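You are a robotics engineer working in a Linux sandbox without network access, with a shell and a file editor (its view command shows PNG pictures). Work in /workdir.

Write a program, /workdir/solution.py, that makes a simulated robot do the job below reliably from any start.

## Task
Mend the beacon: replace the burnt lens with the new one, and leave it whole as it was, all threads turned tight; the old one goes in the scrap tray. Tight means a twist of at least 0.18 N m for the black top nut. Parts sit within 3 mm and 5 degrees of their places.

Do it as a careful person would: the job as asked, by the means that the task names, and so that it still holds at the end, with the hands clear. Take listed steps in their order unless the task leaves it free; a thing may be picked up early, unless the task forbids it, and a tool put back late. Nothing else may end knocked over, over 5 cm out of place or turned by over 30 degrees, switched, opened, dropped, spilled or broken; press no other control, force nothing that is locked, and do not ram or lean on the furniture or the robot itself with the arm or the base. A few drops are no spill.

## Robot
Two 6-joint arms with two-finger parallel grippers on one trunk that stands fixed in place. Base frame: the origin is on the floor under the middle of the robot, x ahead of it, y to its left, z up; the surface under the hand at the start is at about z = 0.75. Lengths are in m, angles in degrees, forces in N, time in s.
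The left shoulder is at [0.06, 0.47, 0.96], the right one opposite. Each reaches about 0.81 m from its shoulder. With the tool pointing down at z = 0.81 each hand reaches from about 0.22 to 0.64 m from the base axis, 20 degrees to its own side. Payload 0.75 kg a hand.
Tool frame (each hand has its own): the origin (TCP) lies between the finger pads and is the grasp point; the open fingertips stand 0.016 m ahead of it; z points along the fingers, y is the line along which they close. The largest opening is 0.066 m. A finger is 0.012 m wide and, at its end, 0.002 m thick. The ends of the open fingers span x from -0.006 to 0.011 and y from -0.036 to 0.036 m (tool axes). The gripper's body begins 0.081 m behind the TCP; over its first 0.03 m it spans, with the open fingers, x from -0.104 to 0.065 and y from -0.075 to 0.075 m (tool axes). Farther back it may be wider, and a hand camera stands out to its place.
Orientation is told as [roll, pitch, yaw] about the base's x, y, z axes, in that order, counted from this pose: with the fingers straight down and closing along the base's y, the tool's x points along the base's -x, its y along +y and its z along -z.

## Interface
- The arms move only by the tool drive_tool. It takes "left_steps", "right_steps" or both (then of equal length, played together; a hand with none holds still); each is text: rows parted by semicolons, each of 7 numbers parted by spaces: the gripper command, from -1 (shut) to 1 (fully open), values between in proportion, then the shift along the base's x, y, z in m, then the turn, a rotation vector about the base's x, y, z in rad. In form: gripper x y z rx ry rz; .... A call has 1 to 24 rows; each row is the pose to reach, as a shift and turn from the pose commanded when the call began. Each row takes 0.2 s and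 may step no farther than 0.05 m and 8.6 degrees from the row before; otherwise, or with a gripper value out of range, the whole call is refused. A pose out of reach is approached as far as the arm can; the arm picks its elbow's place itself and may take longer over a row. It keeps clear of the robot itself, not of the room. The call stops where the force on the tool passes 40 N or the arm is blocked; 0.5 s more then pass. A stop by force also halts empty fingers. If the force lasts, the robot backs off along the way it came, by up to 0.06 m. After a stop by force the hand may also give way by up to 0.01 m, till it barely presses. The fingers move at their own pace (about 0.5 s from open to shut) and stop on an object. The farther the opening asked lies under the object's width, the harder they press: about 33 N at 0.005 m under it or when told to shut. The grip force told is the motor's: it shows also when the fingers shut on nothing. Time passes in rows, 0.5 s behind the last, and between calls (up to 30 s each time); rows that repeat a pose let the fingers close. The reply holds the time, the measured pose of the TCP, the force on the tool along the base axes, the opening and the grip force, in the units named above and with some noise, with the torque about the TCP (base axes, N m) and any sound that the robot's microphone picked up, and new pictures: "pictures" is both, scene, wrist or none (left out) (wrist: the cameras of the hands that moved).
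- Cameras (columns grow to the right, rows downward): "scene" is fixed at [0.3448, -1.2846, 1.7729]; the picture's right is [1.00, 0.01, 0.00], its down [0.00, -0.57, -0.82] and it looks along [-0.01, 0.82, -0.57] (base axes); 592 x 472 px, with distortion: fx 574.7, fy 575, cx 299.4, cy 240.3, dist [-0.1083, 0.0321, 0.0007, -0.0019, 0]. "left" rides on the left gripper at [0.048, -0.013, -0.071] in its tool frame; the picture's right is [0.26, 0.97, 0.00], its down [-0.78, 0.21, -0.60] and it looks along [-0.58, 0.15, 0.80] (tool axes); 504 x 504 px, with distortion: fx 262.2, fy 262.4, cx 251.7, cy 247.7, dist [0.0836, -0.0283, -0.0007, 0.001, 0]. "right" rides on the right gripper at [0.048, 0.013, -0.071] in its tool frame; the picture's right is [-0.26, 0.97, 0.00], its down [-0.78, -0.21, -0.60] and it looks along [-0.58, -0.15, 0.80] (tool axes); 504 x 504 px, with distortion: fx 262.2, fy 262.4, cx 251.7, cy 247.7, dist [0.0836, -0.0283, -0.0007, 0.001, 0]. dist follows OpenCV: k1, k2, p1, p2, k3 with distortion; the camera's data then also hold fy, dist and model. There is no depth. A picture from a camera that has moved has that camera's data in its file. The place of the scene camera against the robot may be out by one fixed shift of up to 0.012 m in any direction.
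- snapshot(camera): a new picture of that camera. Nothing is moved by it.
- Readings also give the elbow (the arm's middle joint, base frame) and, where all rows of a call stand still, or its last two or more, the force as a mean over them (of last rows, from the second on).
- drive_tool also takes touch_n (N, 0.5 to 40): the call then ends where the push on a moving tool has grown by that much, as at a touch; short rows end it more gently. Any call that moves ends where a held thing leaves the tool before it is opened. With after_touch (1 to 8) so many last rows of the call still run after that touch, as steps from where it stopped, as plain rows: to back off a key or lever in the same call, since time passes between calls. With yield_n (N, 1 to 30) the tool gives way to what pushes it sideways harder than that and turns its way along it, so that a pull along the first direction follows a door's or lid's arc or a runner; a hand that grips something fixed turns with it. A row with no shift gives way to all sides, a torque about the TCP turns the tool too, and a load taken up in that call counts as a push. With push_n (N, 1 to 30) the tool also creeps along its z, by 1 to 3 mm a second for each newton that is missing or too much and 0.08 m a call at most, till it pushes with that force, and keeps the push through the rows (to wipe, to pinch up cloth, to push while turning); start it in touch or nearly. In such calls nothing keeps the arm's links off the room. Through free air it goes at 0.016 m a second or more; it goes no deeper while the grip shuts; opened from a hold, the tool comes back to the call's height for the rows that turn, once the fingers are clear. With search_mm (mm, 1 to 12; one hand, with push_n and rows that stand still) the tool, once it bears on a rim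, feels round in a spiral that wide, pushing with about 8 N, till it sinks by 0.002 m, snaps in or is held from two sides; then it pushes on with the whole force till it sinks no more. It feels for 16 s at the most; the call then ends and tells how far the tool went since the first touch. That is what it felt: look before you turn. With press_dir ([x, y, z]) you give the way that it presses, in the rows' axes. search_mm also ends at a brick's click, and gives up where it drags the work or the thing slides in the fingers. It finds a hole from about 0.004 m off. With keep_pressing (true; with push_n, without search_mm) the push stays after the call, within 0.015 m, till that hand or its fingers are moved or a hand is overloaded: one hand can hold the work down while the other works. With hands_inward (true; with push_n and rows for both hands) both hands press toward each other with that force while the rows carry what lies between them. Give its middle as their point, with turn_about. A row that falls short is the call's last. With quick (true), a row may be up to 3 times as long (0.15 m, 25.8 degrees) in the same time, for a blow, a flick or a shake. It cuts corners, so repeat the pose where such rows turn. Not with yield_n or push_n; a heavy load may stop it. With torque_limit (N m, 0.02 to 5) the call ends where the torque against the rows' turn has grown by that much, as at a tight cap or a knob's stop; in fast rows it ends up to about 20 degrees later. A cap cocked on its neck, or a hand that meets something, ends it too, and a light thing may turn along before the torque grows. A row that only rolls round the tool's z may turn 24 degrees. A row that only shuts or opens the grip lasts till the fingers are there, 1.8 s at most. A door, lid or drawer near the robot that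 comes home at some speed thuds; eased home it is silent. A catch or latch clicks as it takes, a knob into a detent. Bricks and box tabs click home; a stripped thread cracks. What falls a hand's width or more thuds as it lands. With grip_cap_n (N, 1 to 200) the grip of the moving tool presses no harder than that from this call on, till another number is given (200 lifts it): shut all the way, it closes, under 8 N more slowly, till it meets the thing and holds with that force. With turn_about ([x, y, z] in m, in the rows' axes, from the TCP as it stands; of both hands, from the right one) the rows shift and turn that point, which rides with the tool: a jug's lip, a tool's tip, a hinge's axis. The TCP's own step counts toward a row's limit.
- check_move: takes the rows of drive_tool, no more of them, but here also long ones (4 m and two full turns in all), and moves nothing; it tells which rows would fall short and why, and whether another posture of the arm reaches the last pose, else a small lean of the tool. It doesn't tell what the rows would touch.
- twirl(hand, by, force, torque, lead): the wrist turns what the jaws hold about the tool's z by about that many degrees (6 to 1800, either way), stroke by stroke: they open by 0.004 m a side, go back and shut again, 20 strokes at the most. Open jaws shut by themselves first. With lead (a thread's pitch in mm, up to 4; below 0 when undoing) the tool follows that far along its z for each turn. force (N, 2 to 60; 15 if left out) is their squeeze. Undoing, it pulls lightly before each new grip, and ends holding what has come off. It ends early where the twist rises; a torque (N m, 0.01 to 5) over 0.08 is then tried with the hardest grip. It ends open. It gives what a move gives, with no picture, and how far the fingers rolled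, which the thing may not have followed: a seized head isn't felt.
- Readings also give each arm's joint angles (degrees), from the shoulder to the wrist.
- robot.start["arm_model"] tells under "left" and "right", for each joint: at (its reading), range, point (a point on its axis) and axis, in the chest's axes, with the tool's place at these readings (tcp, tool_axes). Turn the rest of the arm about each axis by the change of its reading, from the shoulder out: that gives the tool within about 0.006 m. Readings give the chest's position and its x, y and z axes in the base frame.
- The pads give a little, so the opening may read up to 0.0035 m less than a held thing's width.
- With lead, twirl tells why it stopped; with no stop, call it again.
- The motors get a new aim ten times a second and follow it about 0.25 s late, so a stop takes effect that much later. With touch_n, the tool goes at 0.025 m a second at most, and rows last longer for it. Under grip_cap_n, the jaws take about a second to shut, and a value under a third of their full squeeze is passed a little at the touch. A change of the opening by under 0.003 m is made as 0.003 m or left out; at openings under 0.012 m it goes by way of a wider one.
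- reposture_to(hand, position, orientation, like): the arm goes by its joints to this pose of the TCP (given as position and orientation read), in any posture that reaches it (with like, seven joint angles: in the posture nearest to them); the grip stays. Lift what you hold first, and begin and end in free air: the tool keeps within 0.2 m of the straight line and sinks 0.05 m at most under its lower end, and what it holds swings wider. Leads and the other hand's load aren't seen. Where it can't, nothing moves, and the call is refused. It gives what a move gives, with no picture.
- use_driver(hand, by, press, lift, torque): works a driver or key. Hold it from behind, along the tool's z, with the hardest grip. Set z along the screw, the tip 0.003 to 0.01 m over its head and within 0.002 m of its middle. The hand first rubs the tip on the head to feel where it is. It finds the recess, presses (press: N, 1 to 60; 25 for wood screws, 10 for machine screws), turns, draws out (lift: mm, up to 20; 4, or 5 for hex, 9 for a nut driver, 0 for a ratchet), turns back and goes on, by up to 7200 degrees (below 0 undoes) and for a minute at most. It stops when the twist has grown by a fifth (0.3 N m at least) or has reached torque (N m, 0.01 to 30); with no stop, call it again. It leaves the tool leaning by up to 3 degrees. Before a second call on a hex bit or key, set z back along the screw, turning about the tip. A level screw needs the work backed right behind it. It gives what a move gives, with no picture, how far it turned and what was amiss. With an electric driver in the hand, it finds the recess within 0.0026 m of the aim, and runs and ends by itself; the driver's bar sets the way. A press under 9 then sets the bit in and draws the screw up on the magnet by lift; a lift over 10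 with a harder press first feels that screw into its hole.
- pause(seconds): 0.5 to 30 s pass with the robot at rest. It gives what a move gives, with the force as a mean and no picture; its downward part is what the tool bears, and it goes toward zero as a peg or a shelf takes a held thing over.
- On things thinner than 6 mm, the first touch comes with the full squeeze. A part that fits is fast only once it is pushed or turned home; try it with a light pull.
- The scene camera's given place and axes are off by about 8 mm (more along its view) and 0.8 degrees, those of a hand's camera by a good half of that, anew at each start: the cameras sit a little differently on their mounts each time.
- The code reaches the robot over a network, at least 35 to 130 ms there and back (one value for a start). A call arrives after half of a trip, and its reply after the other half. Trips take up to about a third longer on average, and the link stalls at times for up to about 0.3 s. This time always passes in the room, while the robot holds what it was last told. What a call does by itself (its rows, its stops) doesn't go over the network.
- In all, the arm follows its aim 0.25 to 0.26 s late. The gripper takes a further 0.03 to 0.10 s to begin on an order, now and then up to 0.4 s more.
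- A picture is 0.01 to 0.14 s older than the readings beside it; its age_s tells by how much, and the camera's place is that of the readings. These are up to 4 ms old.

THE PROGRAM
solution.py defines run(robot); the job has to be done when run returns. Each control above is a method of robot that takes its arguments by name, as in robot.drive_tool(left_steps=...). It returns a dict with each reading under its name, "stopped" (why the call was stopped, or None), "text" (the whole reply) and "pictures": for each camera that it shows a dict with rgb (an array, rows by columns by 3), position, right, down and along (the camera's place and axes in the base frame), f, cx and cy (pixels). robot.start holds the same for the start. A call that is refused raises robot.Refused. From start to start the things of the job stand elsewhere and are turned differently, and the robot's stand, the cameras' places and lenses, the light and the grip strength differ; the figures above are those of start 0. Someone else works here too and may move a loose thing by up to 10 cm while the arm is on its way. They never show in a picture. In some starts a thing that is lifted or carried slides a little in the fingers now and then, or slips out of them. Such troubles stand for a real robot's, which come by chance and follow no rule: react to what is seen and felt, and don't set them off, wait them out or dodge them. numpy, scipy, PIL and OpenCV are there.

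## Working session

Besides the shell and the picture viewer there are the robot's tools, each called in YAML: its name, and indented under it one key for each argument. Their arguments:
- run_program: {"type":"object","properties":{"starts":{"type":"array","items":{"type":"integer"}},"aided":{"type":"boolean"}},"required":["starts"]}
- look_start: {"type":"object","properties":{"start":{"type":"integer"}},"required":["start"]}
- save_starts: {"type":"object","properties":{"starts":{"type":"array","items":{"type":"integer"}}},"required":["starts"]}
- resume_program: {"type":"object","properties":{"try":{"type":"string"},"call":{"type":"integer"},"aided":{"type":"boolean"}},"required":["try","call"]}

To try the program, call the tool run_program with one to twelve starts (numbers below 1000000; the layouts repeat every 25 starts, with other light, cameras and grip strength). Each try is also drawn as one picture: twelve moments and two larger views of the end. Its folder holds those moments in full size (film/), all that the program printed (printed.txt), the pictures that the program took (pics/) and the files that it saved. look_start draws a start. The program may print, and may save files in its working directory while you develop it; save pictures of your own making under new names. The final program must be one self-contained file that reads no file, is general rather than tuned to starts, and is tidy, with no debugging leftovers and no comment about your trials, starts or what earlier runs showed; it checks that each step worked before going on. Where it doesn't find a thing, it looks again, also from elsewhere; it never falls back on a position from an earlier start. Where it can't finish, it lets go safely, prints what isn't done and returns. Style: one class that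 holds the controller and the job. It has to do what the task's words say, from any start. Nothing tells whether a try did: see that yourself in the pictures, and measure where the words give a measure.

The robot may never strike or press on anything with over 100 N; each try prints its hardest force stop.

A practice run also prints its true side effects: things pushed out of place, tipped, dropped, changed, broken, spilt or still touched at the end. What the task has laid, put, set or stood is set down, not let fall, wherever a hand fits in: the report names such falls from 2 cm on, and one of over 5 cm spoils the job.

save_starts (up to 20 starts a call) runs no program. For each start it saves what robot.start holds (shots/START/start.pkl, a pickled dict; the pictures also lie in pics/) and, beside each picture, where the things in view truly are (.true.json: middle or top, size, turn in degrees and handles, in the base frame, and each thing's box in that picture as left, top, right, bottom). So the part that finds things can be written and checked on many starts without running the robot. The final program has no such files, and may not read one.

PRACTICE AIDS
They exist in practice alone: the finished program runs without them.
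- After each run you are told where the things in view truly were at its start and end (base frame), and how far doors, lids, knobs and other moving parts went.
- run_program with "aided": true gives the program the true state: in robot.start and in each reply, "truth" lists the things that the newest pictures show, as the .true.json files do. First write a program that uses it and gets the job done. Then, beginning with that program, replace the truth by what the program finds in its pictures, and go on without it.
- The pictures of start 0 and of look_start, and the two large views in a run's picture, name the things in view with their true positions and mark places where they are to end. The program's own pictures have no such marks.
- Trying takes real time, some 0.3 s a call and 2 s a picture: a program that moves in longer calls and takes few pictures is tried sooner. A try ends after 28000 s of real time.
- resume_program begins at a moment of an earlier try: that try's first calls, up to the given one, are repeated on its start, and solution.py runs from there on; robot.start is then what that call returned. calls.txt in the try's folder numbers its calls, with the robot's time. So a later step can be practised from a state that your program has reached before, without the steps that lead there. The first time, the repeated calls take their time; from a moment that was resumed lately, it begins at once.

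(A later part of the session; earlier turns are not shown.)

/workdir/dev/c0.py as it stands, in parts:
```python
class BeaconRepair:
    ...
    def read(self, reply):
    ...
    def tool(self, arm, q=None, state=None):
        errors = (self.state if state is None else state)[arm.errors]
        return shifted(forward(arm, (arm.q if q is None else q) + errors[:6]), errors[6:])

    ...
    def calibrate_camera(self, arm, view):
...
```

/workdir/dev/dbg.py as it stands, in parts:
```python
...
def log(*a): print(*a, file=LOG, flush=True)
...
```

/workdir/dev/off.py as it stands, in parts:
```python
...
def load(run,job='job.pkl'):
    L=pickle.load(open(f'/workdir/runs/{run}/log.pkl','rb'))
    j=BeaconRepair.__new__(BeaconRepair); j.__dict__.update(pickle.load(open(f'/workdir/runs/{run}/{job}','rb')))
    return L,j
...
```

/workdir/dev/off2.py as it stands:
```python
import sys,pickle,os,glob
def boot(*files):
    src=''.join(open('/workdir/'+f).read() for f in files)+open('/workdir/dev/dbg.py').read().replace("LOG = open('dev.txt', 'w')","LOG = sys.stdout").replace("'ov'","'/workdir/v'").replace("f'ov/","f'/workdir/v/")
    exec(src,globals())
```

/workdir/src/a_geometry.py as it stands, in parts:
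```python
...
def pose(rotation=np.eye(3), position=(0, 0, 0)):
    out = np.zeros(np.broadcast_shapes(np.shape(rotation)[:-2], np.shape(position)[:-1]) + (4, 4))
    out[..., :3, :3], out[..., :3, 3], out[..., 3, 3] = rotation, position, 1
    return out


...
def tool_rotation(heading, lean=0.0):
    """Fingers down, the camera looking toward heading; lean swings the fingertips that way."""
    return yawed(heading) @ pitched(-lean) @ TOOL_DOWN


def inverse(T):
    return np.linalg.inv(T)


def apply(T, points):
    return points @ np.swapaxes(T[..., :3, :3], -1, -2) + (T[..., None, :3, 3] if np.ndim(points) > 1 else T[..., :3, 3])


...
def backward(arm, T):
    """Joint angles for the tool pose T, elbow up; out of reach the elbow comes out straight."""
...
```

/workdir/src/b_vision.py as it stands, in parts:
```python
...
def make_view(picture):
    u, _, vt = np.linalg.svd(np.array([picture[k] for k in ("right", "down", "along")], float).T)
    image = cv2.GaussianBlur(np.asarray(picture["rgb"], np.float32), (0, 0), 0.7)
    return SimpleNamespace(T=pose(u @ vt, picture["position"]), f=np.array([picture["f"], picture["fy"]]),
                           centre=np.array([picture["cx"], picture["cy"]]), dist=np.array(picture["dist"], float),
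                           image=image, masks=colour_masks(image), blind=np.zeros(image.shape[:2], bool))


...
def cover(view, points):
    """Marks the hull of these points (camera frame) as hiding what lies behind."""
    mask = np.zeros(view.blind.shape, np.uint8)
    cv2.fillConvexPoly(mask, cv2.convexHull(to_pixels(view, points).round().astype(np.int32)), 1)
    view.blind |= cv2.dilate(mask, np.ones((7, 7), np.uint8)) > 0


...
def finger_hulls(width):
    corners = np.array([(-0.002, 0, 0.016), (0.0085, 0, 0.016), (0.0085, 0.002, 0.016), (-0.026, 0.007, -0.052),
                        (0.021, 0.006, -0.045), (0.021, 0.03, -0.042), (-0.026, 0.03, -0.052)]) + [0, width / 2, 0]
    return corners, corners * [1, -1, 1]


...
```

```bash
cd /workdir && cat dev/core.py | sed -n '/^class BeaconRepair/,$p' && cat dev/h1.py && cat dev/e13.py && nproc && free -g
```

```text
class BeaconRepair:
    def __init__(self, robot):
        self.robot = robot
        self.arms = {hand: self.make_arm(hand) for hand in HANDS}
        self.read(robot.start)
        # Per arm six joint offsets and a shift of its foot, then the beacon's x, y and turn.
        self.state = np.zeros(21)
        spread = np.r_[np.radians([1.2, 1.0, 1.2, 3.0, 2.5, 3.0]), 0.004, 0.004, 0.004]
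        self.covariance = np.diag(np.r_[spread, spread, 0.05, 0.05, 0.5] ** 2)
        self.beacon_foot = TABLE
        self.stack = ["green", "burnt", "red", "sounder", "nut"]

    def make_arm(self, hand):
        start = self.robot.start
        model, chest = start["arm_model"][hand], np.array(start["chest position"])
        u, _, vt = np.linalg.svd(np.array(model["tool_axes"]).T)
        T0 = pose(u @ vt, chest + model["tcp"])
        first = 9 * HANDS.index(hand)
        return SimpleNamespace(
            hand=hand, q0=np.radians(model["at"])[JOINTS], limits=np.radians(np.add(model["range"], [2, -2]))[JOINTS],
           
            points=np.array(model["point"])[JOINTS] + chest, axes=unit(np.array(model["axis"])[JOINTS]), T0=T0,
            mount=inverse(T0) @ make_view(start["pictures"][hand]).T, errors=slice(first, first + 9),
            sag=np.radians([0, -0.6, -0.3, 0, -0.45, 0]), command=None, grip=1.0, held=None)

    # ---- readings and the calibrated arm

    def read(self, reply):
        for hand, arm in self.arms.items():
            rotation = Rotation.from_euler("xyz", reply[f"{hand}_orientation"], degrees=True).as_matrix()
            q = np.radians(reply[f"{hand}_joint angles"])[JOINTS]
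            T, J = forward(arm, q)
            weight = np.r_[[1e4] * 3, [2e3] * 3]
            miss = weight * gap(pose(rotation @ TOOL_DOWN, reply[f"{hand}_position"]), T)
            J = weight[:, None] * J
            arm.q = q + np.linalg.solve(J.T @ J + 500.0 ** 2 * np.eye(6), J.T @ miss)
            arm.width, arm.force = reply[f"{hand}_width"], np.array(reply[f"{hand}_contact_force"])
        return reply

    def tool(self, arm, q=None, state=None):
        """Where the tool truly is at joint readings q."""
        errors = (self.state if state is None else state)[arm.errors]
        return shifted(forward(arm, (arm.q if q is None else q) + errors[:6])[0], errors[6:])

    def joints_for(self, arm, goal, q=None):
        errors = self.state[arm.errors]
        return backward(arm, shifted(goal, -errors[6:]), (arm.q if q is None else q) + errors[:6]) - errors[:6]

    def beacon(self, state=None):
        x, y, yaw = (self.state if state is None else state)[18:]
        return pose(turn(yaw * UP), [x, y, self.beacon_foot])

    # ---- moving

    def anchor(self, arm):
        """Commands the pose that the arm is in, so that the commanded pose is known exactly."""
        arm.command = forward(arm, arm.q + arm.sag)[0]
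        angles = Rotation.from_matrix(arm.command[:3, :3] @ TOOL_DOWN).as_euler("xyz", degrees=True)
        self.read(self.robot.reposture_to(hand=arm.hand, position=arm.command[:3, 3].tolist(),
                                          orientation=angles.tolist(), like=np.insert(np.degrees(arm.q), 2, 0).tolist()))

    def drive(self, arm, track, grip=None, **options):
        """Sends the joints along track, each led by its sag and dead band so that friction doesn't hold it back."""
        if grip is not None:
            arm.grip = grip
        for first in range(0, len(track), 24):
            before = last = arm.q
            slack, aims = backward(arm, arm.command, before) - before - arm.sag, [arm.command]
            for q in np.clip(track[first:first + 24], *arm.limits.T):
                way = np.where(abs(q - last) > 2e-4, np.sign(q - last), 0)
                slack = np.where(way != 0, way * np.clip(way * slack, 0.9 * DEAD_BAND, 1.3 * DEAD_BAND), slack)
                last = np.where(way != 0, q, last)
                aims.append(forward(arm, last + slack + arm.sag)[0])
            text = ";".join(" ".join(f"{v:.6f}" for v in (arm.grip, *gap(aim, arm.command))) for aim in aims[1:])
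            reply = self.read(self.robot.drive_tool(**{f"{arm.hand}_steps": text}, **options))
            if reply["stopped"] or "push_n" in options:
                arm.command = self.command_after_stop(arm, aims, reply["text"], "push_n" in options)
                break
            arm.command = aims[-1]
            lag, moved = last + slack + arm.sag - arm.q, arm.q - before
            slid = (abs(moved) > np.radians(0.1)) & (moved * slack > 0) & (moved * (last - before) > 0)
            arm.sag = np.where(slid, 0.35 * arm.sag + 0.65 * (lag - np.sign(moved) * DEAD_BAND), arm.sag)
            arm.sag = arm.sag.clip(lag - 1.3 * DEAD_BAND, lag + 1.3 * DEAD_BAND)
        return reply

    def command_after_stop(self, arm, aims, text, pushed):
        now = forward(arm, arm.q)[0]
        if "now the measured one" in text:
            return now
        passed = [pose(turn(t * gap(b, a)[3:]) @ a[:3, :3], a[:3, 3] + t * gap(b, a)[:3])
                  for a, b in zip(aims, aims[1:]) for t in np.linspace(0, 1, 9)]
        nearest = min(passed, key=lambda T: np.linalg.norm(gap(T, now) * [1, 1, 1, 0.05, 0.05, 0.05]))
        return shifted(nearest, pushed * nearest[:3, 2] * (nearest[:3, 2] @ gap(now, nearest)[:3]))

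    def line(self, arm, goal, pace=0.025):
        """Joint track that takes the tool straight to goal, easing in and out."""
        start, end = self.tool(arm), self.joints_for(arm, goal)
        n = int(1.5 * max(np.linalg.norm(gap(goal, start)[:3]) / pace, np.linalg.norm(end - arm.q) / 0.09)) + 1
        track = []
        for t in np.linspace(0, 1, n + 1)[1:]:
            t = t * t * (3 - 2 * t)
            q = arm.q + t * (end - arm.q)
            position = start[:3, 3] + t * (goal[:3, 3] - start[:3, 3])
            track.append(self.joints_for(arm, pose(self.tool(arm, q)[:3, :3], position), q))
        return track

    def move(self, arm, goal, pace=0.025, **options):
        return self.drive(arm, self.line(arm, goal, pace), **options)

    def set_grip(self, arm, grip, **options):
        return self.drive(arm, [arm.q] * 3, grip=grip, **options)

    # ---- looking

    def calibrate_camera(self, arm, view):
        """Finds how the camera sits on its mount from the outline of the fingers."""
        edges, T = finger_outline(arm.width), inverse(arm.mount)
        across, deep = np.arange(-0.012, 0.0121, 0.001), np.arange(-0.021, 0.0211, 0.0015)
        shift, _ = best_shift(view, T, edges[edges[:, 2] > -0.01], grid(across, across, deep) @ T[:3, :3].T)
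        result = fit(view, lambda eye: edges, shifted(T, shift), [0.004] * 3 + [0.005] * 3)
        if result.score > 0.7:
            arm.mount = inverse(result.T)
        return result

    def hand_view(self, arm, picture):
        view = make_view(picture)
        view.arm, view.q, view.T = arm, arm.q, self.tool(arm) @ arm.mount
        for hull in finger_hulls(arm.width):
            view.blind |= cover(view, apply(inverse(arm.mount), hull))
        return view

    def look(self, arm):
        return self.hand_view(arm, self.robot.snapshot(camera=arm.hand)["pictures"][arm.hand])

    def see_beacon(self, view, span=0, yaws=(0,)):
        outline = beacon_outline(self.stack)
        guesses = [(inverse(view.T) @ self.beacon() @ pose(turn(yaw * UP)), 0) for yaw in yaws]
        if span:
            guesses = [swing_onto(view, T, outline(inverse(T)[:3, 3]), span, (0.94, 1, 1.06)) for T, _ in guesses]
        T = max(guesses, key=lambda guess: guess[1])[0]
        return fit(view, outline, T, [0.02] * 3 + [0.1] * 3, (10, 8, 5, 3, 2, 2))

    def learn(self, view, seen):
        """Refines the arm's errors and the beacon's place from a fit of the beacon."""
        def miss(state):
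            expected = inverse(self.tool(view.arm, view.q, state) @ view.arm.mount) @ self.beacon(state)
            return gap(inverse(seen.T) @ expected, np.eye(4))
        noise = 4 * seen.covariance + np.diag([3e-4] * 3 + [1e-3] * 3) ** 2
        state = self.state
        for _ in range(3):
            y, H = jacobian(miss, state)
            gain = self.covariance @ H.T @ np.linalg.inv(H @ self.covariance @ H.T + noise)
            state = self.state - gain @ (y + H @ (self.state - state))
        self.state, self.covariance = state, self.covariance - gain @ H @ self.covariance
        view.T = self.tool(view.arm, view.q) @ view.arm.mount
        return miss(state)

    def see_part(self, view, name, T, span=0, spread=(0.01, 0.06)):
        """Fits a part that is expected at the pose T (base frame)."""
        outline, T = part_outline(name), inverse(view.T) @ T
        if span:
            T = swing_onto(view, T, outline(inverse(T)[:3, 3]), span, (0.92, 1, 1.08))[0]
        return fit(view, outline, T, [spread[0]] * 3 + [spread[1]] * 2 + [1e-4], (10, 8, 5, 3, 2, 2))

    def loosen(self, shift, twist):
        self.covariance[18:, 18:] += np.diag([shift, shift, twist]) ** 2

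    def aim(self, arm, point, target, within=0.0003, tries=8):
        """Swings point (tool frame) over target with the wrist alone, whose joints make the finest steps."""
        for _ in range(tries):
            miss, J = jacobian(lambda q: (apply(self.tool(arm, q), point) - target)[:2], arm.q)
            if np.linalg.norm(miss) < within:
                return True
            step = np.r_[0, 0, 0, -0.8 * np.linalg.solve(J[:, 3:5], miss), 0]
            step[5] = -(forward(arm, arm.q)[1][5] @ step) / forward(arm, arm.q)[1][5, 5]
            self.drive(arm, [arm.q + step * (abs(step) > [0, 0, 0, 0, 0, 0.02])])
        return False
class H:
    def __init__(s,r,j): s.r,s.j,s.a=r,j,j.arms['left']
    def tr(s,*names): log('   T',[(t['name'][-10:],t['centre'],t['yaw'],t['tilt']) for t in s.r.truth.values() if any(n in t['name'] for n in names+('base',))])
    def foot(s): return apply(s.j.tool(s.a),s.a.held[:3,3])-s.j.beacon()[:3,3]
    def st(s,m): log(m,s.r.n,'foot',mm(s.foot()),'tilt',np.degrees((s.j.tool(s.a)@s.a.held)[:2,2]),'w',s.a.width,'F',s.a.force)
    def see(s,span=0,name=None):
        j,a,r=s.j,s.a,s.r
        v=j.look(a); p=None
        if name:
            p=j.see_part(v,name,j.tool(a)@a.held,span=6,spread=(.004,.03)); a.held=a.mount@p.T
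            R=NUT_R if name=='nut' else LENS_R
            v.blind|=cover(v,apply(p.T,np.vstack([R*ring(24),R*ring(24)+HEIGHT[name]*UP])))
        f=j.see_beacon(v,span); overlay(v,[f,p],r.n)
        log('  ',r.n,('held %.2f'%p.score,mm(a.held[:3,3]),np.degrees(a.held[:2,2])) if p else '','score %.2f'%f.score,mm(j.learn(v,f)) if f.score>.6 else '', mm(apply(inverse(f.T),p.T[:3,3])@j.beacon()[:3,:3].T) if p else '')
    def at(s,z,hd=0,lean=0,d=(0,0)): return pose(tool_rotation(hd,lean),s.j.beacon()[:3,3]+[*d,z])
    def pick(s,name,d,depth=.002):
        j,a,r=s.j,s.a,s.r
        P=pose(position=j.beacon()[:3,3]+[*d,0]); h=HEIGHT[name]
        j.move(a,s.at(.23,d=d)); j.move(a,s.at(h+.04,d=d))
        v=j.look(a); p=j.see_part(v,name,P,30,(.01,.02)); overlay(v,[p],r.n); P=v.T@p.T; log('part %.2f'%p.score,mm(P[:3,3]-j.beacon()[:3,3]),np.degrees(P[:2,2]))
        T=pose(tool_rotation(0),P[:3,3]+(h-depth)*UP+[.0033,0,0]); j.move(a,T); j.aim(a,FINGER_TIP,P[:3,3],.0007)
        j.set_grip(a,-1,grip_cap_n=25); a.held=inverse(j.tool(a))@P; s.st('picked')
        j.move(a,s.at(.23,d=d)); s.see(name=name)
    def over(s,z,d=(0,0)):
        j,a=s.j,s.a
        R=turn(np.cross((j.tool(a)@a.held)[:3,2],UP))@(j.tool(a)@a.held)[:3,:3]
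        return pose(R,j.beacon()[:3,3]+[*d,z])@inverse(a.held)
    def enter(s,name,off=0,by=.016):
        j,a,r=s.j,s.a,s.r
        j.move(a,s.over(.185,(off,0))); j.move(a,s.over(.173,(off,0)),pace=.005); s.st('hover'); j.loosen(.001,.01); s.see(name=name)
        n=r.n; j.aim(a,a.held[:3,3],j.beacon()[:3,3]+[off,0,0],.0006); s.st('aimed in %d'%(r.n-n))
        o=j.move(a,shifted(j.tool(a),-by*UP),pace=.003,touch_n=4); s.st('down')
        if o['stopped'] and s.foot()[2]>.164:
            o=j.drive(a,[a.q]*2,push_n=6,search_mm=4); s.st('searched')
        j.loosen(.001,.01); s.see(name=name); s.tr(name)
    def seat(s,name):
        j,a,r=s.j,s.a,s.r
        z=seat_height(j.stack)
        if s.foot()[2]>z+.008: j.move(a,s.over(z+.005),pace=.01); s.st('low')
        o=j.move(a,shifted(j.tool(a),-.014*UP),pace=.003,touch_n=4); s.st('seated')
        j.set_grip(a,1); j.move(a,shifted(j.tool(a),(.23+.75-j.tool(a)[2,3])*UP)); j.stack.append(name); j.loosen(.002,.02); s.see(); s.tr(name)
def body(r,j):
    for hd,b in j.arms.items(): j.anchor(b)
    T={t['name']:t for t in r.start['truth']}; B=np.array(T['beacon base']['centre'])-[0,0,.083]
    order=sorted(j.arms.values(),key=lambda a:-a.q[0]*np.sign(a.shoulder[1]))[::-1]
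    park=lambda a:pose(tool_rotation(-np.sign(a.shoulder[1])*1.0,.1),[.24,.35*np.sign(a.shoulder[1]),1.07])
    for a in j.arms.values(): j.move(a,park(a))
    rng=np.random.default_rng(int(abs(B[0])*1e4))
    for a in j.arms.values():
        s=np.sign(a.shoulder[1])
        j.look(a)
        j.move(a,pose(tool_rotation(-s*.1,0),[.30,s*.12,1.08])); j.look(a)
        az=np.arctan2(*(B-a.shoulder)[1::-1]); far=length((B-a.shoulder)[:2])
        for dh,lean,dist in ((0,.35,.30),(.7*s,.1,.24),(-.7*s,.2,.26)):
            for extra in np.arange(0,.8,.05):
                R=tool_rotation(az+dh*(1-extra),lean+extra); G=pose(R,B+[0,0,.07]-R@(a.mount[:3,3]+(dist+.1*extra)*np.array([-.3,0,.95])))
                if j.joints_for(a,G)[2]>.5 and G[0,3]>.2 and (G[2,3]>B[2]+.21 or length((G[:3,3]-B)[:2])>.12): break
            else: continue
            P=j.tool(a); j.move(a,pose(G[:3,:3],[*G[:2,3]*.5+P[:2,3]*.5,max(G[2,3],1.02)])); j.move(a,G); j.look(a)
            d=rng.normal(size=3)*.005; j.move(a,shifted(G,d)); j.move(a,shifted(G,.012*UP)); j.move(a,G)
        j.move(a,pose(tool_rotation(az,.1),[.25,s*.15,1.05])); j.move(a,park(a))
run=wrap(body)
2
               total        used        free      shared  buff/cache   available
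Mem:               3           0           3           0           0           3
Swap:              0           0           0
```

```bash
cd /workdir && sed -i 's/shift, _ = best_shift/shift = best_shift/' dev/c0.py && (python /tmp/det.py beacon,tray,new 0 6 > /tmp/d1.txt 2>&1 & python /tmp/det.py beacon,tray,new 6 12 > /tmp/d2.txt 2>&1; wait; cat /tmp/d1.txt /tmp/d2.txt)
```

```text
100 beac 83/91  2      -         -     89/92  2  90/93  2  80/83  0  89/94  0  88/90  0  92/96  0  74/83  0  10s
100 tray 64/74  1      -     46/69  2  62/99  3      -     89/99  0  86/99  2      -     75/97  0      -     10s
100 new  87/90  2  89/92  4  61/99  4  85/99  4      -         -         -         -         -     83/85  0  10s
102 beac     -     57/95  3      -     80/92  3  83/94  3      -     74/86  2      -     88/91  2  76/85  2  8s
102 tray     -         -         -         -     58/74 10  84/99  4  79/99  2      -         -         -     8s
102 new  82/95  2  66/97  4      -     61/99  3      -         -         -     79/82  2      -         -     8s
105 beac 80/93  1  85/95  1      -     88/91  1  86/88  0  89/92  1      -         -     91/96  1      -     10s
105 tray     -         -         -         -     74/81 11  90/95  1  86/99  0      -     80/99  1      -     10s
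105 new  89/91  2  93/95  2  67/99  3  59/96  3      -     48/71  1      -     68/87  0      -     59/80  1  10s
108 beac     -         -         -     87/90  0  68/81  1  91/95  3      -         -     90/94  2  77/94  2  9s
108 tray     -         -     63/73 19      -     80/88  8  86/99  2  85/99  3      -     70/99  6      -     9s
108 new  77/84  1  87/90  2  67/99  0  83/97  2      -         -     90/99  2      -         -     91/94  3  9s
110 beac 73/91  1  83/95  1      -     89/95  1  47/57  1      -         -         -         -     87/90  2  8s
110 tray 93/99  1      -         -         -     67/77 16  89/99  2  86/99  0  44/72!21      -         -     8s
110 new      -         -         -         -         -         -         -         -         -         -     8s
112 beac 84/95  5  90/93  5      -     92/96  5  80/96  5  87/95  1      -     91/94  1  87/90  2  92/96  1  8s
112 tray 89/99  5  80/99  5  71/89 11      -         -     89/99  1  84/99  0  58/71!12      -         -     8s
112 new      -         -         -         -         -         -         -         -         -         -     8s
114 beac 79/84  4  58/98  3      -     82/95  2      -         -         -         -     88/91  3  55/62  3  10s
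114 tray     -         -     71/82  2      -     50/74  2      -     67/99  2      -         -     58/71!15  10s
114 new  73/85  4  75/90  3      -     78/91  2      -     74/87  4      -     77/90  3  79/92  3      -     10s
115 beac     -     82/84  1      -     86/90  2  90/93  2  78/91  2      -     80/93  2  87/95  2  76/83  0  10s
115 tray 96/99  2  83/99  4      -         -     65/68 14  96/99  1  80/99  1      -         -         -     10s
115 new  81/94 13  84/86  9  91/94 12      -         -     60/75! 9      -     76/89  8  83/93  7  47/93  8  10s
118 beac 72/84  1  77/95  1      -     84/94  1  77/92  1  81/85  2      -         -         -         -     8s
118 tray     -         -         -         -     86/91  3  85/99  2  86/99  2      -         -         -     8s
118 new  78/91 90  60/75 99  54/82 91      -         -         -         -         -         -     67/84 92  8s
119 beac 75/85  0  75/91  0      -     90/94  0  77/94  1  83/96  1  87/95  2      -         -     80/93  1  10s
119 tray 95/99  0  70/99  3      -         -     79/83  0  96/99  2  86/99  4  73/76! 9      -         -     10s
119 new      -         -     55/99  3      -     50/89  3      -     61/99  2      -         -         -     10s
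122 beac     -     54/91  1  76/78  1  85/89  2  68/82  1      -     90/94  2      -     78/95  2  72/93  2  9s
122 tray     -         -     66/82  1      -     63/72 18  81/99  5  66/96  2      -         -     60/74! 7  9s
122 new  83/92  3  59/99  3  72/97  3  63/92  4      -         -         -         -         -         -     9s
123 beac 79/82  0      -         -     92/96  0  77/86  0  83/95  1      -         -         -     92/96  1  7s
123 tray 95/99  2  59/99  0      -         -         -     86/99  1  86/99  2      -         -         -     7s
123 new  83/85  3  86/95  2  65/95  2  80/93  2      -         -         -     71/89  1  77/97  0      -     7s
```

```bash
cd /workdir && cat dev/mont.py; ls v | grep d100; python dev/mont.py v/m.jpg 5 0.35 $(ls v/d100_*.jpg | sort -t_ -k2 -n) $(ls v/d102_*.jpg | sort -t_ -k2 -n)
```

```text
import sys
from PIL import Image, ImageDraw
def mont(files,out,cols=3,scale=1.0):
    ims=[Image.open(f).convert('RGB') if isinstance(f,str) else Image.fromarray(f) for f in files]
    w=int(max(i.width for i in ims)*scale); h=int(max(i.height for i in ims)*scale)
    W=Image.new('RGB',(w*min(cols,len(ims)),h*((len(ims)+cols-1)//cols)))
    for k,(f,im) in enumerate(zip(files,ims)):
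        im=im.resize((int(im.width*scale),int(im.height*scale)),Image.LANCZOS)
        ImageDraw.Draw(im).text((3,3),f.split('/')[-1] if isinstance(f,str) else str(k),fill=(255,255,0))
        W.paste(im,((k%cols)*w,(k//cols)*h))
    W.save(out)
if __name__=='__main__':
    mont(sys.argv[4:],sys.argv[1],int(sys.argv[2]),float(sys.argv[3]))
d100_10.jpg
d100_13.jpg
d100_19.jpg
d100_26.jpg
d100_33.jpg
d100_36.jpg
d100_39.jpg
d100_45.jpg
d100_52.jpg
d100_7.jpg
```

View /workdir/v/m.jpg

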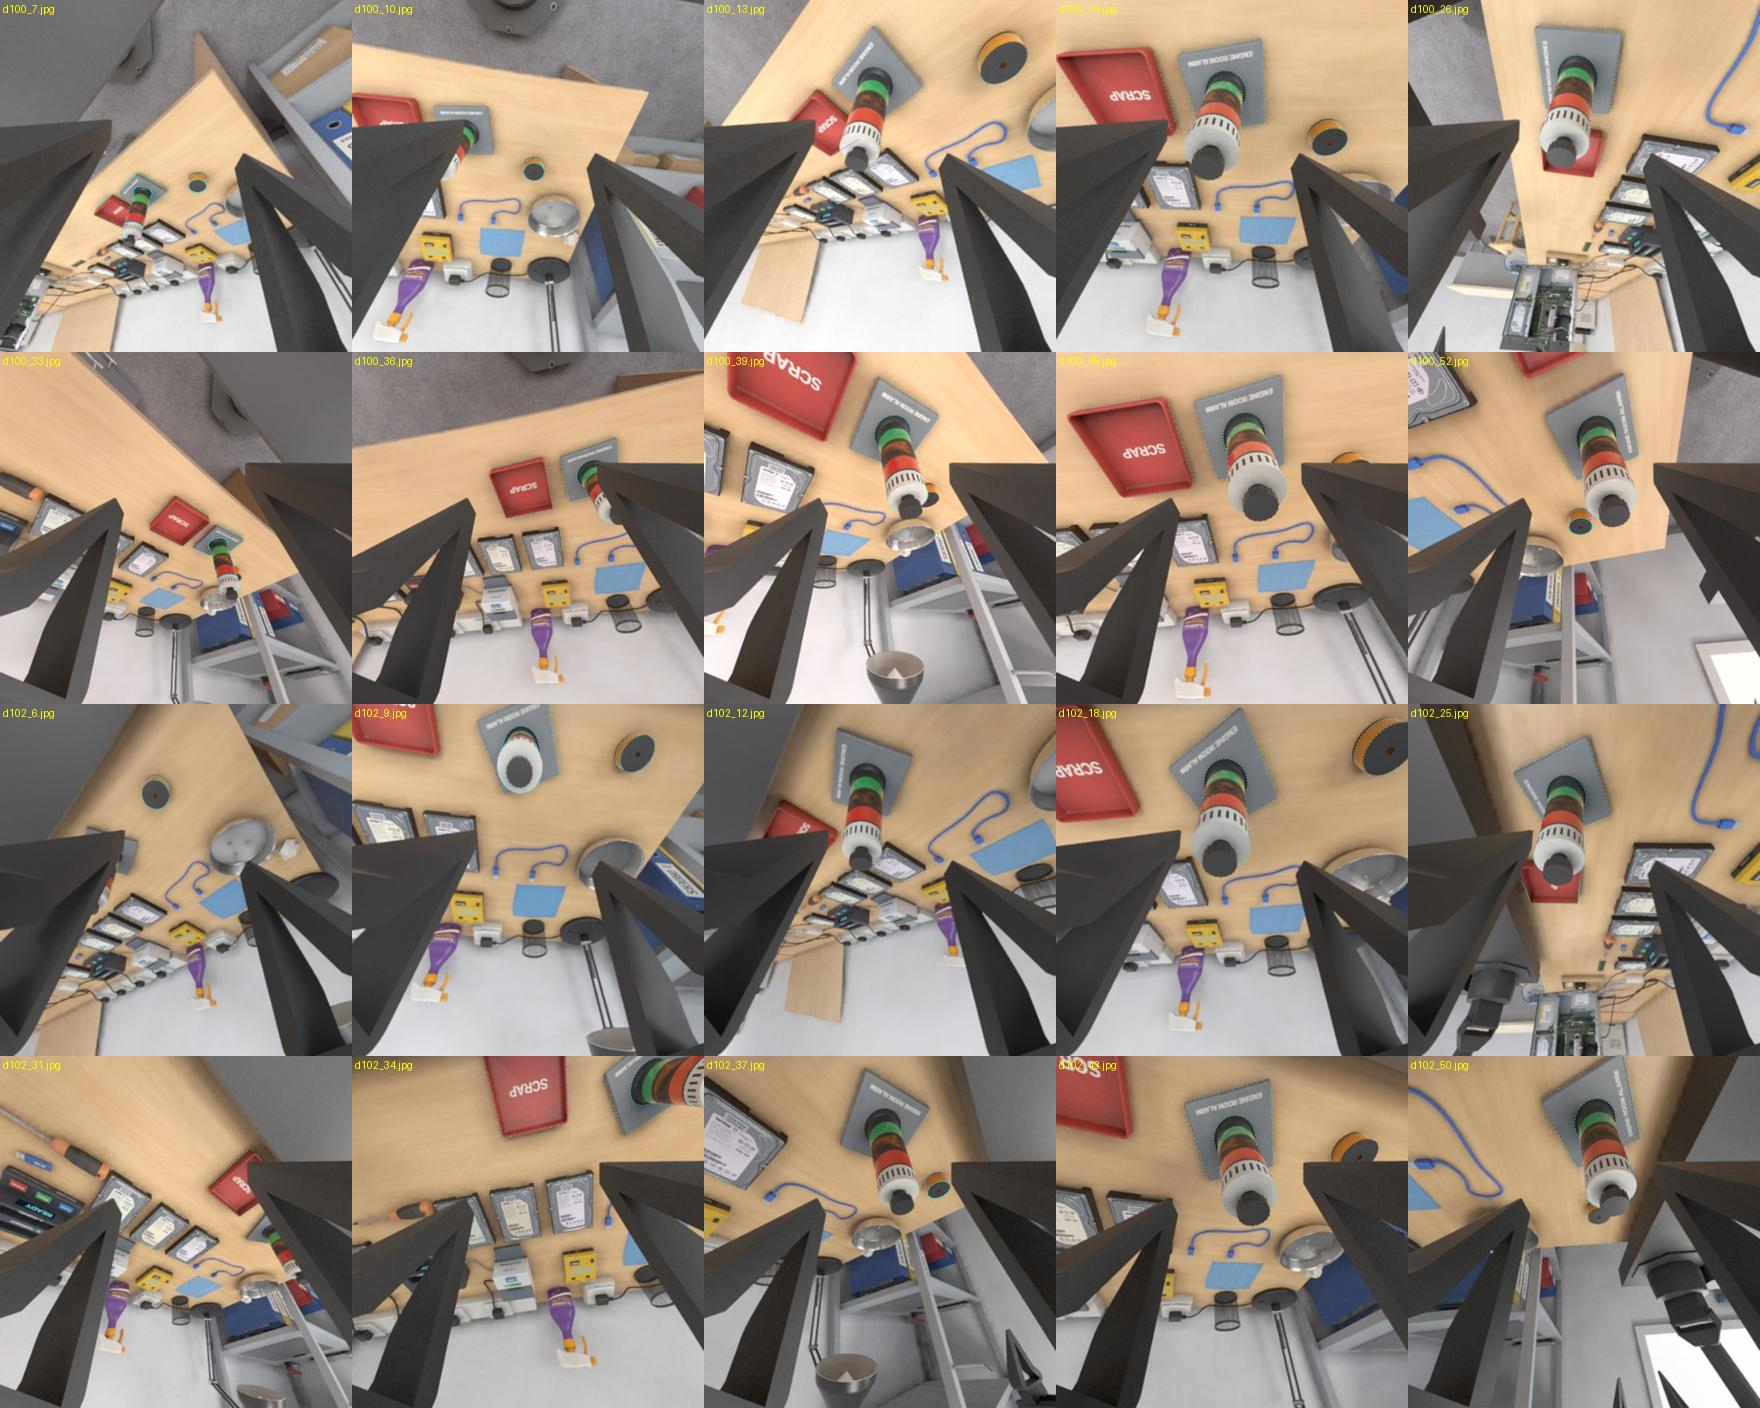

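```bash
cd /workdir && cat > /tmp/dd.py <<'E'
exec(open('/workdir/dev/off2.py').read()); boot('src/a_geometry.py','src/b_vision.py','dev/c0.py')
def getview(st,idx):
    run=glob.glob(f'/workdir/runs/021*{st}')[0]
    L=pickle.load(open(run+'/log.pkl','rb')); j=BeaconRepair(SimpleNamespace(start=L[0][2]))
    hand=list(L[idx][2]['pictures'])[0]; a=j.arms[hand]
    j.calibrate_camera(a,make_view(L[0][2]['pictures'][hand]))
    for n,k,o in L[:idx+1]:
        if 'left_position' in o: j.read(o)
    v=make_view(o['pictures'][hand]); v.T=j.tool(a)@a.mount
    for hull in finger_hulls(a.width): cover(v, apply(inverse(a.mount), hull))
    return v
def maskim(v):
    cols=np.array([(150,120,60),(0,255,0),(255,0,0),(255,160,0),(120,0,120),(255,255,255),(0,128,255),(0,0,120)])
    im=np.zeros(v.image.shape); n=np.zeros(v.blind.shape)
    for m,c in zip(v.masks,cols): im[m]+=c; n[m]+=1
    return (im/np.maximum(n,1)[...,None]).astype(np.uint8)
if __name__=='__main__' and len(sys.argv)>1:
    ims=[]
    for s in sys.argv[1:]:
        v=getview(*map(int,s.split('_'))); ims+= [np.hstack([v.image.clip(0,255).astype(np.uint8),maskim(v)])]
    cv2.imwrite('/workdir/v/m.jpg',np.vstack([np.hstack(ims[i:i+2]) for i in range(0,len(ims),2)])[...,::-1])
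E
python /tmp/dd.py 100_13 102_12 102_37 100_26
```

```text
(no output)
```

View /workdir/v/m.jpg

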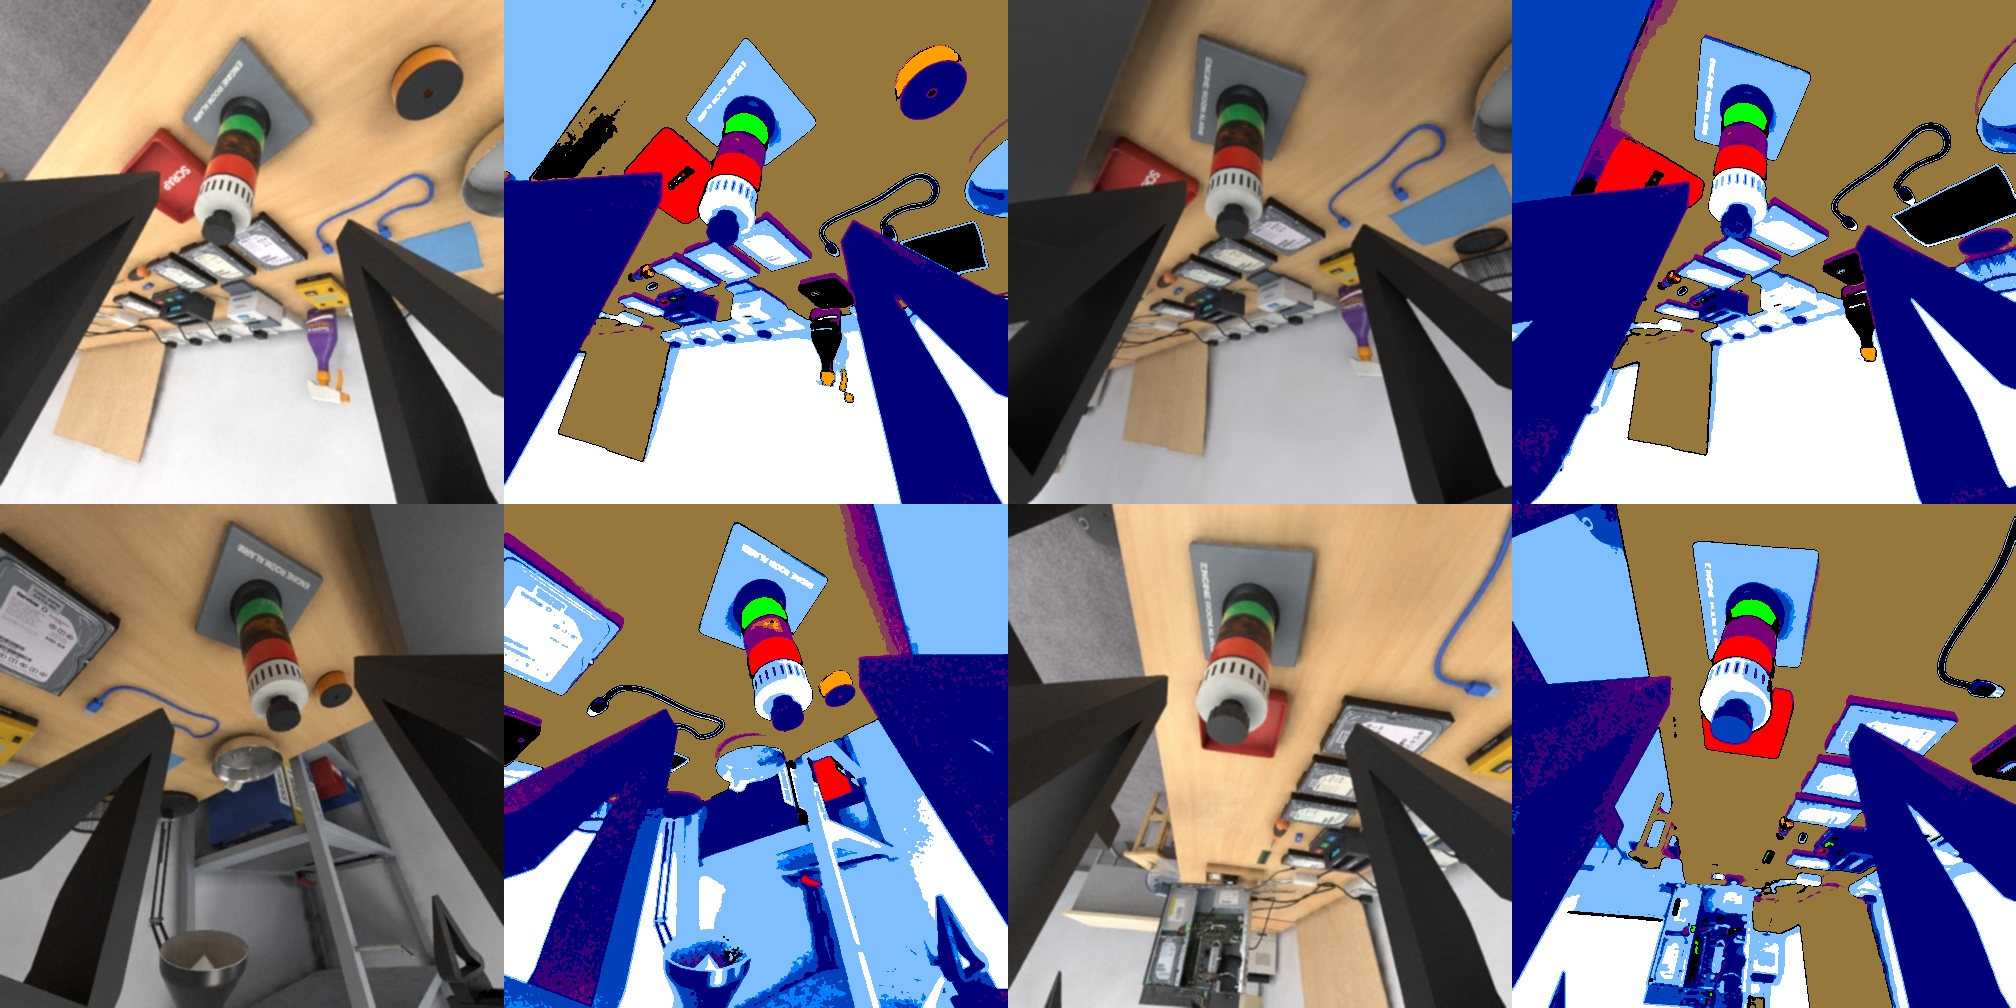

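```bash
cd /workdir && cat dev/e10.py dev/e11.py dev/e12.py; cat > /tmp/k.py <<'E'
exec(open('/tmp/dd.py').read().split("if __name__")[0])
L=pickle.load(open(glob.glob('/workdir/runs/021*100')[0]+'/log.pkl','rb')); j=BeaconRepair(SimpleNamespace(start=L[0][2]))
for a in j.arms.values(): print(a.shoulder,a.links*1000,np.degrees(a.limits),np.degrees(a.q))
a=j.arms['left']
for r in (.5,.53,.55,.57,.58,.59,.6):
  print(r,[np.degrees(backward(a,pose(tool_rotation(0,l),a.shoulder*[1,1,0]+[r,0,z]))[[2,4]]).round() for z in (.77,.93,.96,.98) for l in (0,.17)])
E
python /tmp/k.py
```

```text
def body(r,j):
    h=H(r,j); a=h.a
    for hd,b in j.arms.items():
        f=j.calibrate_camera(b,make_view(r.start['pictures'][hd])); log(hd,f.score,b.mount[:3,3]*1e3)
    for b in j.arms.values(): log(mm(forward(b,b.q)[0][:3,3])); j.anchor(b); log(mm(forward(b,b.q)[0][:3,3]),np.degrees(backward(b,b.command,b.q)-b.q))
    b={t['name']:t for t in r.start['truth']}['beacon base']; j.state[18:]=[*b['centre'][:2],np.radians(b['yaw'])]
    j.move(j.arms['right'],pose(tool_rotation(0),[.33,-.27,1.05]))
    j.move(a,h.at(.28)); h.see(40); j.move(a,h.at(.24,-.9,d=(.03,.03))); h.see(10); j.move(a,h.at(.21,.5,.2)); h.see(10)
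    H0=-np.pi/2
    j.move(a,h.at(.21,H0)); h.see()
    def roll(deg,step=8,**k):
        n=int(np.ceil(abs(deg)/step)); return j.drive(a,[a.q+np.r_[0,0,0,0,0,np.radians(deg)*(i+1)/n] for i in range(n)],**k)
    def rep(m,o):
        t={t['name']:t for t in r.truth.values()}; n=t['black top nut']; b=t['beacon base']
        log(m,r.n,'J6 %.1f'%np.degrees(a.q[5]),'tcp',mm(j.tool(a)[:3,3]-j.beacon()[:3,3]),'w',a.width,'F',a.force,'M',o['left_torque'],'g',o['left_finger_force'],'nut',n['centre'],n['yaw'],n['tilt'],'base',b['centre'][:2],b['yaw'])
    C=np.array([0,0,.006])
    j.move(a,h.at(.181,H0)); j.aim(a,C,j.beacon()[:3,3],.0005); h.see()
    for i in range(13):
        o=j.set_grip(a,-1,grip_cap_n=20); rep('shut',o)
        if i==0:
            rep('  turn',roll(180))
        else: rep('  turn',roll(180))
        if a.width<.02: return
        if i>=11:
            rep('  pull',j.move(a,shifted(j.tool(a),.003*UP)))
            if i==12: break
        j.set_grip(a,0.2); roll(-180); log('     back',mm(j.tool(a)[:3,3]-j.beacon()[:3,3]),np.degrees(a.sag))
        if np.linalg.norm(j.tool(a)[:2,3]-j.beacon()[:2,3])>.004: return
        if i%3==2 or i==11: j.loosen(.002,.03); h.see(); j.move(a,pose(h.at(.181+i*.0005,H0)[:3,:3],h.at(.181+i*.0005)[:3,3])); j.aim(a,C,j.beacon()[:3,3],.0007)
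    rep('lift',j.move(a,shifted(j.tool(a),.02*UP),pace=.005)); a.held=pose(np.diag([-1,1,-1.]),[0,0,.025]); j.stack.pop()
    j.move(a,h.at(.215,0)); h.see(name='nut'); j.set_grip(a,-1); save(j,f'job_{r.n}.pkl')
    for off in (0,.001,.002,.003):
        if a.width<.02: return
        h.enter('nut',off); j.move(a,shifted(j.tool(a),.015*UP),pace=.005)
    h.enter('nut'); j.set_grip(a,-1)
run=wrap(body)
RESUME='/workdir/runs/017_start2/job.pkl'
def body(r,j):
    h=H(r,j); a=h.a
    def roll(deg,step=8,**k):
        n=int(np.ceil(abs(deg)/step)); return j.drive(a,[a.q+np.r_[0,0,0,0,0,np.radians(deg)*(i+1)/n] for i in range(n)],**k)
    def rep(m,o):
        t={t['name']:t for t in r.truth.values()}; n=t['black top nut']; b=t['beacon base']
        log(m,r.n,'J6 %.1f'%np.degrees(a.q[5]),'z %.1f'%mm(j.tool(a)[:3,3]-j.beacon()[:3,3])[2],'w',a.width,'F',a.force,'M',o['left_torque'][2],'lag %.2f'%np.degrees(backward(a,a.command,a.q)-a.q)[5],'nut',n['yaw'],'base',b['yaw'],o.get('heard',''))
    C=np.array([0,0,.006])
    def regrip(hd):
        j.set_grip(a,.2); j.move(a,h.at(.20,hd)); j.move(a,h.at(.181,hd),pace=.005); j.aim(a,C,j.beacon()[:3,3],.0005); rep('shut',j.set_grip(a,-1,grip_cap_n=200))
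    j.move(a,shifted(j.tool(a),.03*UP)); j.loosen(.002,.05); j.stack=['green','burnt','red','sounder','nut']; h.see()
    regrip(-.3)
    for k in range(5): rep('undo',roll(4))
    for k in range(5): rep('undo',roll(16))
    rep('do',roll(-40))
    for k in range(14): rep('do',roll(-10,step=4))
    regrip(1.5)
    for k in range(6): rep('do',roll(-20,step=4))
    j.set_grip(a,1)
run=wrap(body)
def body(r,j):
    h=H(r,j); a=h.a
    for hd,b in j.arms.items(): j.calibrate_camera(b,make_view(r.start['pictures'][hd])); j.anchor(b)
    T={t['name']:t for t in r.start['truth']}; b=T['beacon base']; j.state[18:]=[*b['centre'][:2],np.radians(b['yaw'])]; j.beacon_foot=b['centre'][2]-.083
    j.move(j.arms['right'],pose(tool_rotation(0),[.25,-.38,1.08]))
    j.move(a,h.at(.27,-.5,.2)); h.see(40); j.move(a,h.at(.24,-.9,d=(.0,.03))); h.see(10); j.move(a,h.at(.21,.5,.1)); h.see(10)
    if j.beacon_foot>.76:
        def chk(*Ts):
            return r.r.check_move(left_steps=';'.join(' '.join('%.5f'%v for v in (1,*gap(T,a.command))) for T in Ts))['text']
        log(chk(a.command))
        for y in (.15,):
          for hd in (0,1.57,-2.9):
            for z in (.78,.84):
                log(y,hd,z,chk(pose(tool_rotation(hd),[.36,y,1.0]),*[pose(tool_rotation(hd),[x,y,z]) for x in np.arange(.36,.17,-.02)])[:420])
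        def rep(m,o): log(m,r.n,'tcp',mm(j.tool(a)[:3,3]-j.beacon()[:3,3]),'w',a.width,'F',a.force,np.degrees(a.sag)); h.tr('new')
        j.move(a,h.at(.20,-.8)); h.see(); j.move(a,h.at(.150,-.8),pace=.01); j.aim(a,FINGER_TIP,j.beacon()[:3,3],.0007); rep('shut',j.set_grip(a,-1))
        T0=j.tool(a)
        for i in range(3): rep('lift',j.move(a,shifted(T0,.012*UP),pace=.005))
        rep('pause',j.read(r.pause(seconds=1))); j.look(a)
        rep('aside',j.move(a,shifted(T0,[0,.12,.012]),pace=.01)); j.look(a)
        rep('down',j.move(a,shifted(T0,[0,.12,-.045]),pace=.004,touch_n=6)); j.anchor(a); rep('anchor',0)
        rep('open',j.set_grip(a,1)); j.move(a,shifted(j.tool(a),.1*UP)); r.snapshot(camera='scene')
    else:
        p=np.array(T['new lens']['centre'])
        for hd,ln in ((-1.2,0),(-1.2,.7)):
            R=tool_rotation(hd,ln); j.move(a,pose(R,p+[0,0,.22]-R[:,2]*.05)); j.move(a,pose(R,p-R[:,2]*.07+[0,0,.03])); j.look(a)
run=wrap(body)
[ 0.06  0.47  0.96] [   0.00  305.87  300.00    0.00  199.75    0.00] [[-173.01  -90.78   -7.21 -172.96 -103.03 -173.05]
 [ 172.99   79.22  164.79  173.04  123.97  172.95]] [-60.16  26.33  54.05   0.03 100.87 -60.05]
[ 0.06 -0.47  0.96] [   0.00  305.86  300.02    0.00  199.74    0.00] [[-172.99  -90.80   -7.18 -173.04 -103.05 -172.95]
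 [ 173.01   79.20  164.82  172.96  123.95  173.05]] [ 60.17  24.72  61.21   0.02  95.24  59.87]
0.5 [array([ 69.00,  56.00]), array([ 79.00,  41.00]), array([ 59.00,  79.00]), array([ 70.00,  64.00]), array([ 55.00,  84.00]), array([ 67.00,  69.00]), array([ 51.00,  88.00]), array([ 64.00,  73.00])]
0.53 [array([ 58.00,  62.00]), array([ 70.00,  46.00]), array([ 47.00,  84.00]), array([ 60.00,  68.00]), array([ 42.00,  90.00]), array([ 56.00,  73.00]), array([ 37.00,  94.00]), array([ 53.00,  77.00])]
0.55 [array([ 50.00,  66.00]), array([ 63.00,  49.00]), array([ 36.00,  89.00]), array([ 53.00,  71.00]), array([ 30.00,  95.00]), array([ 48.00,  77.00]), array([  24.00,  100.00]), array([ 45.00,  80.00])]
0.57 [array([ 40.00,  71.00]), array([ 55.00,  53.00]), array([ 22.00,  96.00]), array([ 44.00,  75.00]), array([   9.00,  105.00]), array([ 39.00,  81.00]), array([   0.00,  111.00]), array([ 35.00,  85.00])]
0.58 [array([ 34.00,  74.00]), array([ 51.00,  55.00]), array([   8.00,  102.00]), array([ 39.00,  78.00]), array([   0.00,  109.00]), array([ 33.00,  83.00]), array([   0.00,  111.00]), array([ 28.00,  88.00])]
0.59 [array([ 26.00,  78.00]), array([ 47.00,  57.00]), array([   0.00,  106.00]), array([ 33.00,  80.00]), array([   0.00,  109.00]), array([ 26.00,  87.00]), array([   0.00,  110.00]), array([ 20.00,  92.00])]
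0.6 [array([ 16.00,  83.00]), array([ 42.00,  60.00]), array([   0.00,  106.00]), array([ 26.00,  84.00]), array([   0.00,  108.00]), array([ 17.00,  91.00]), array([   0.00,  110.00]), array([   0.00,  101.00])]
```

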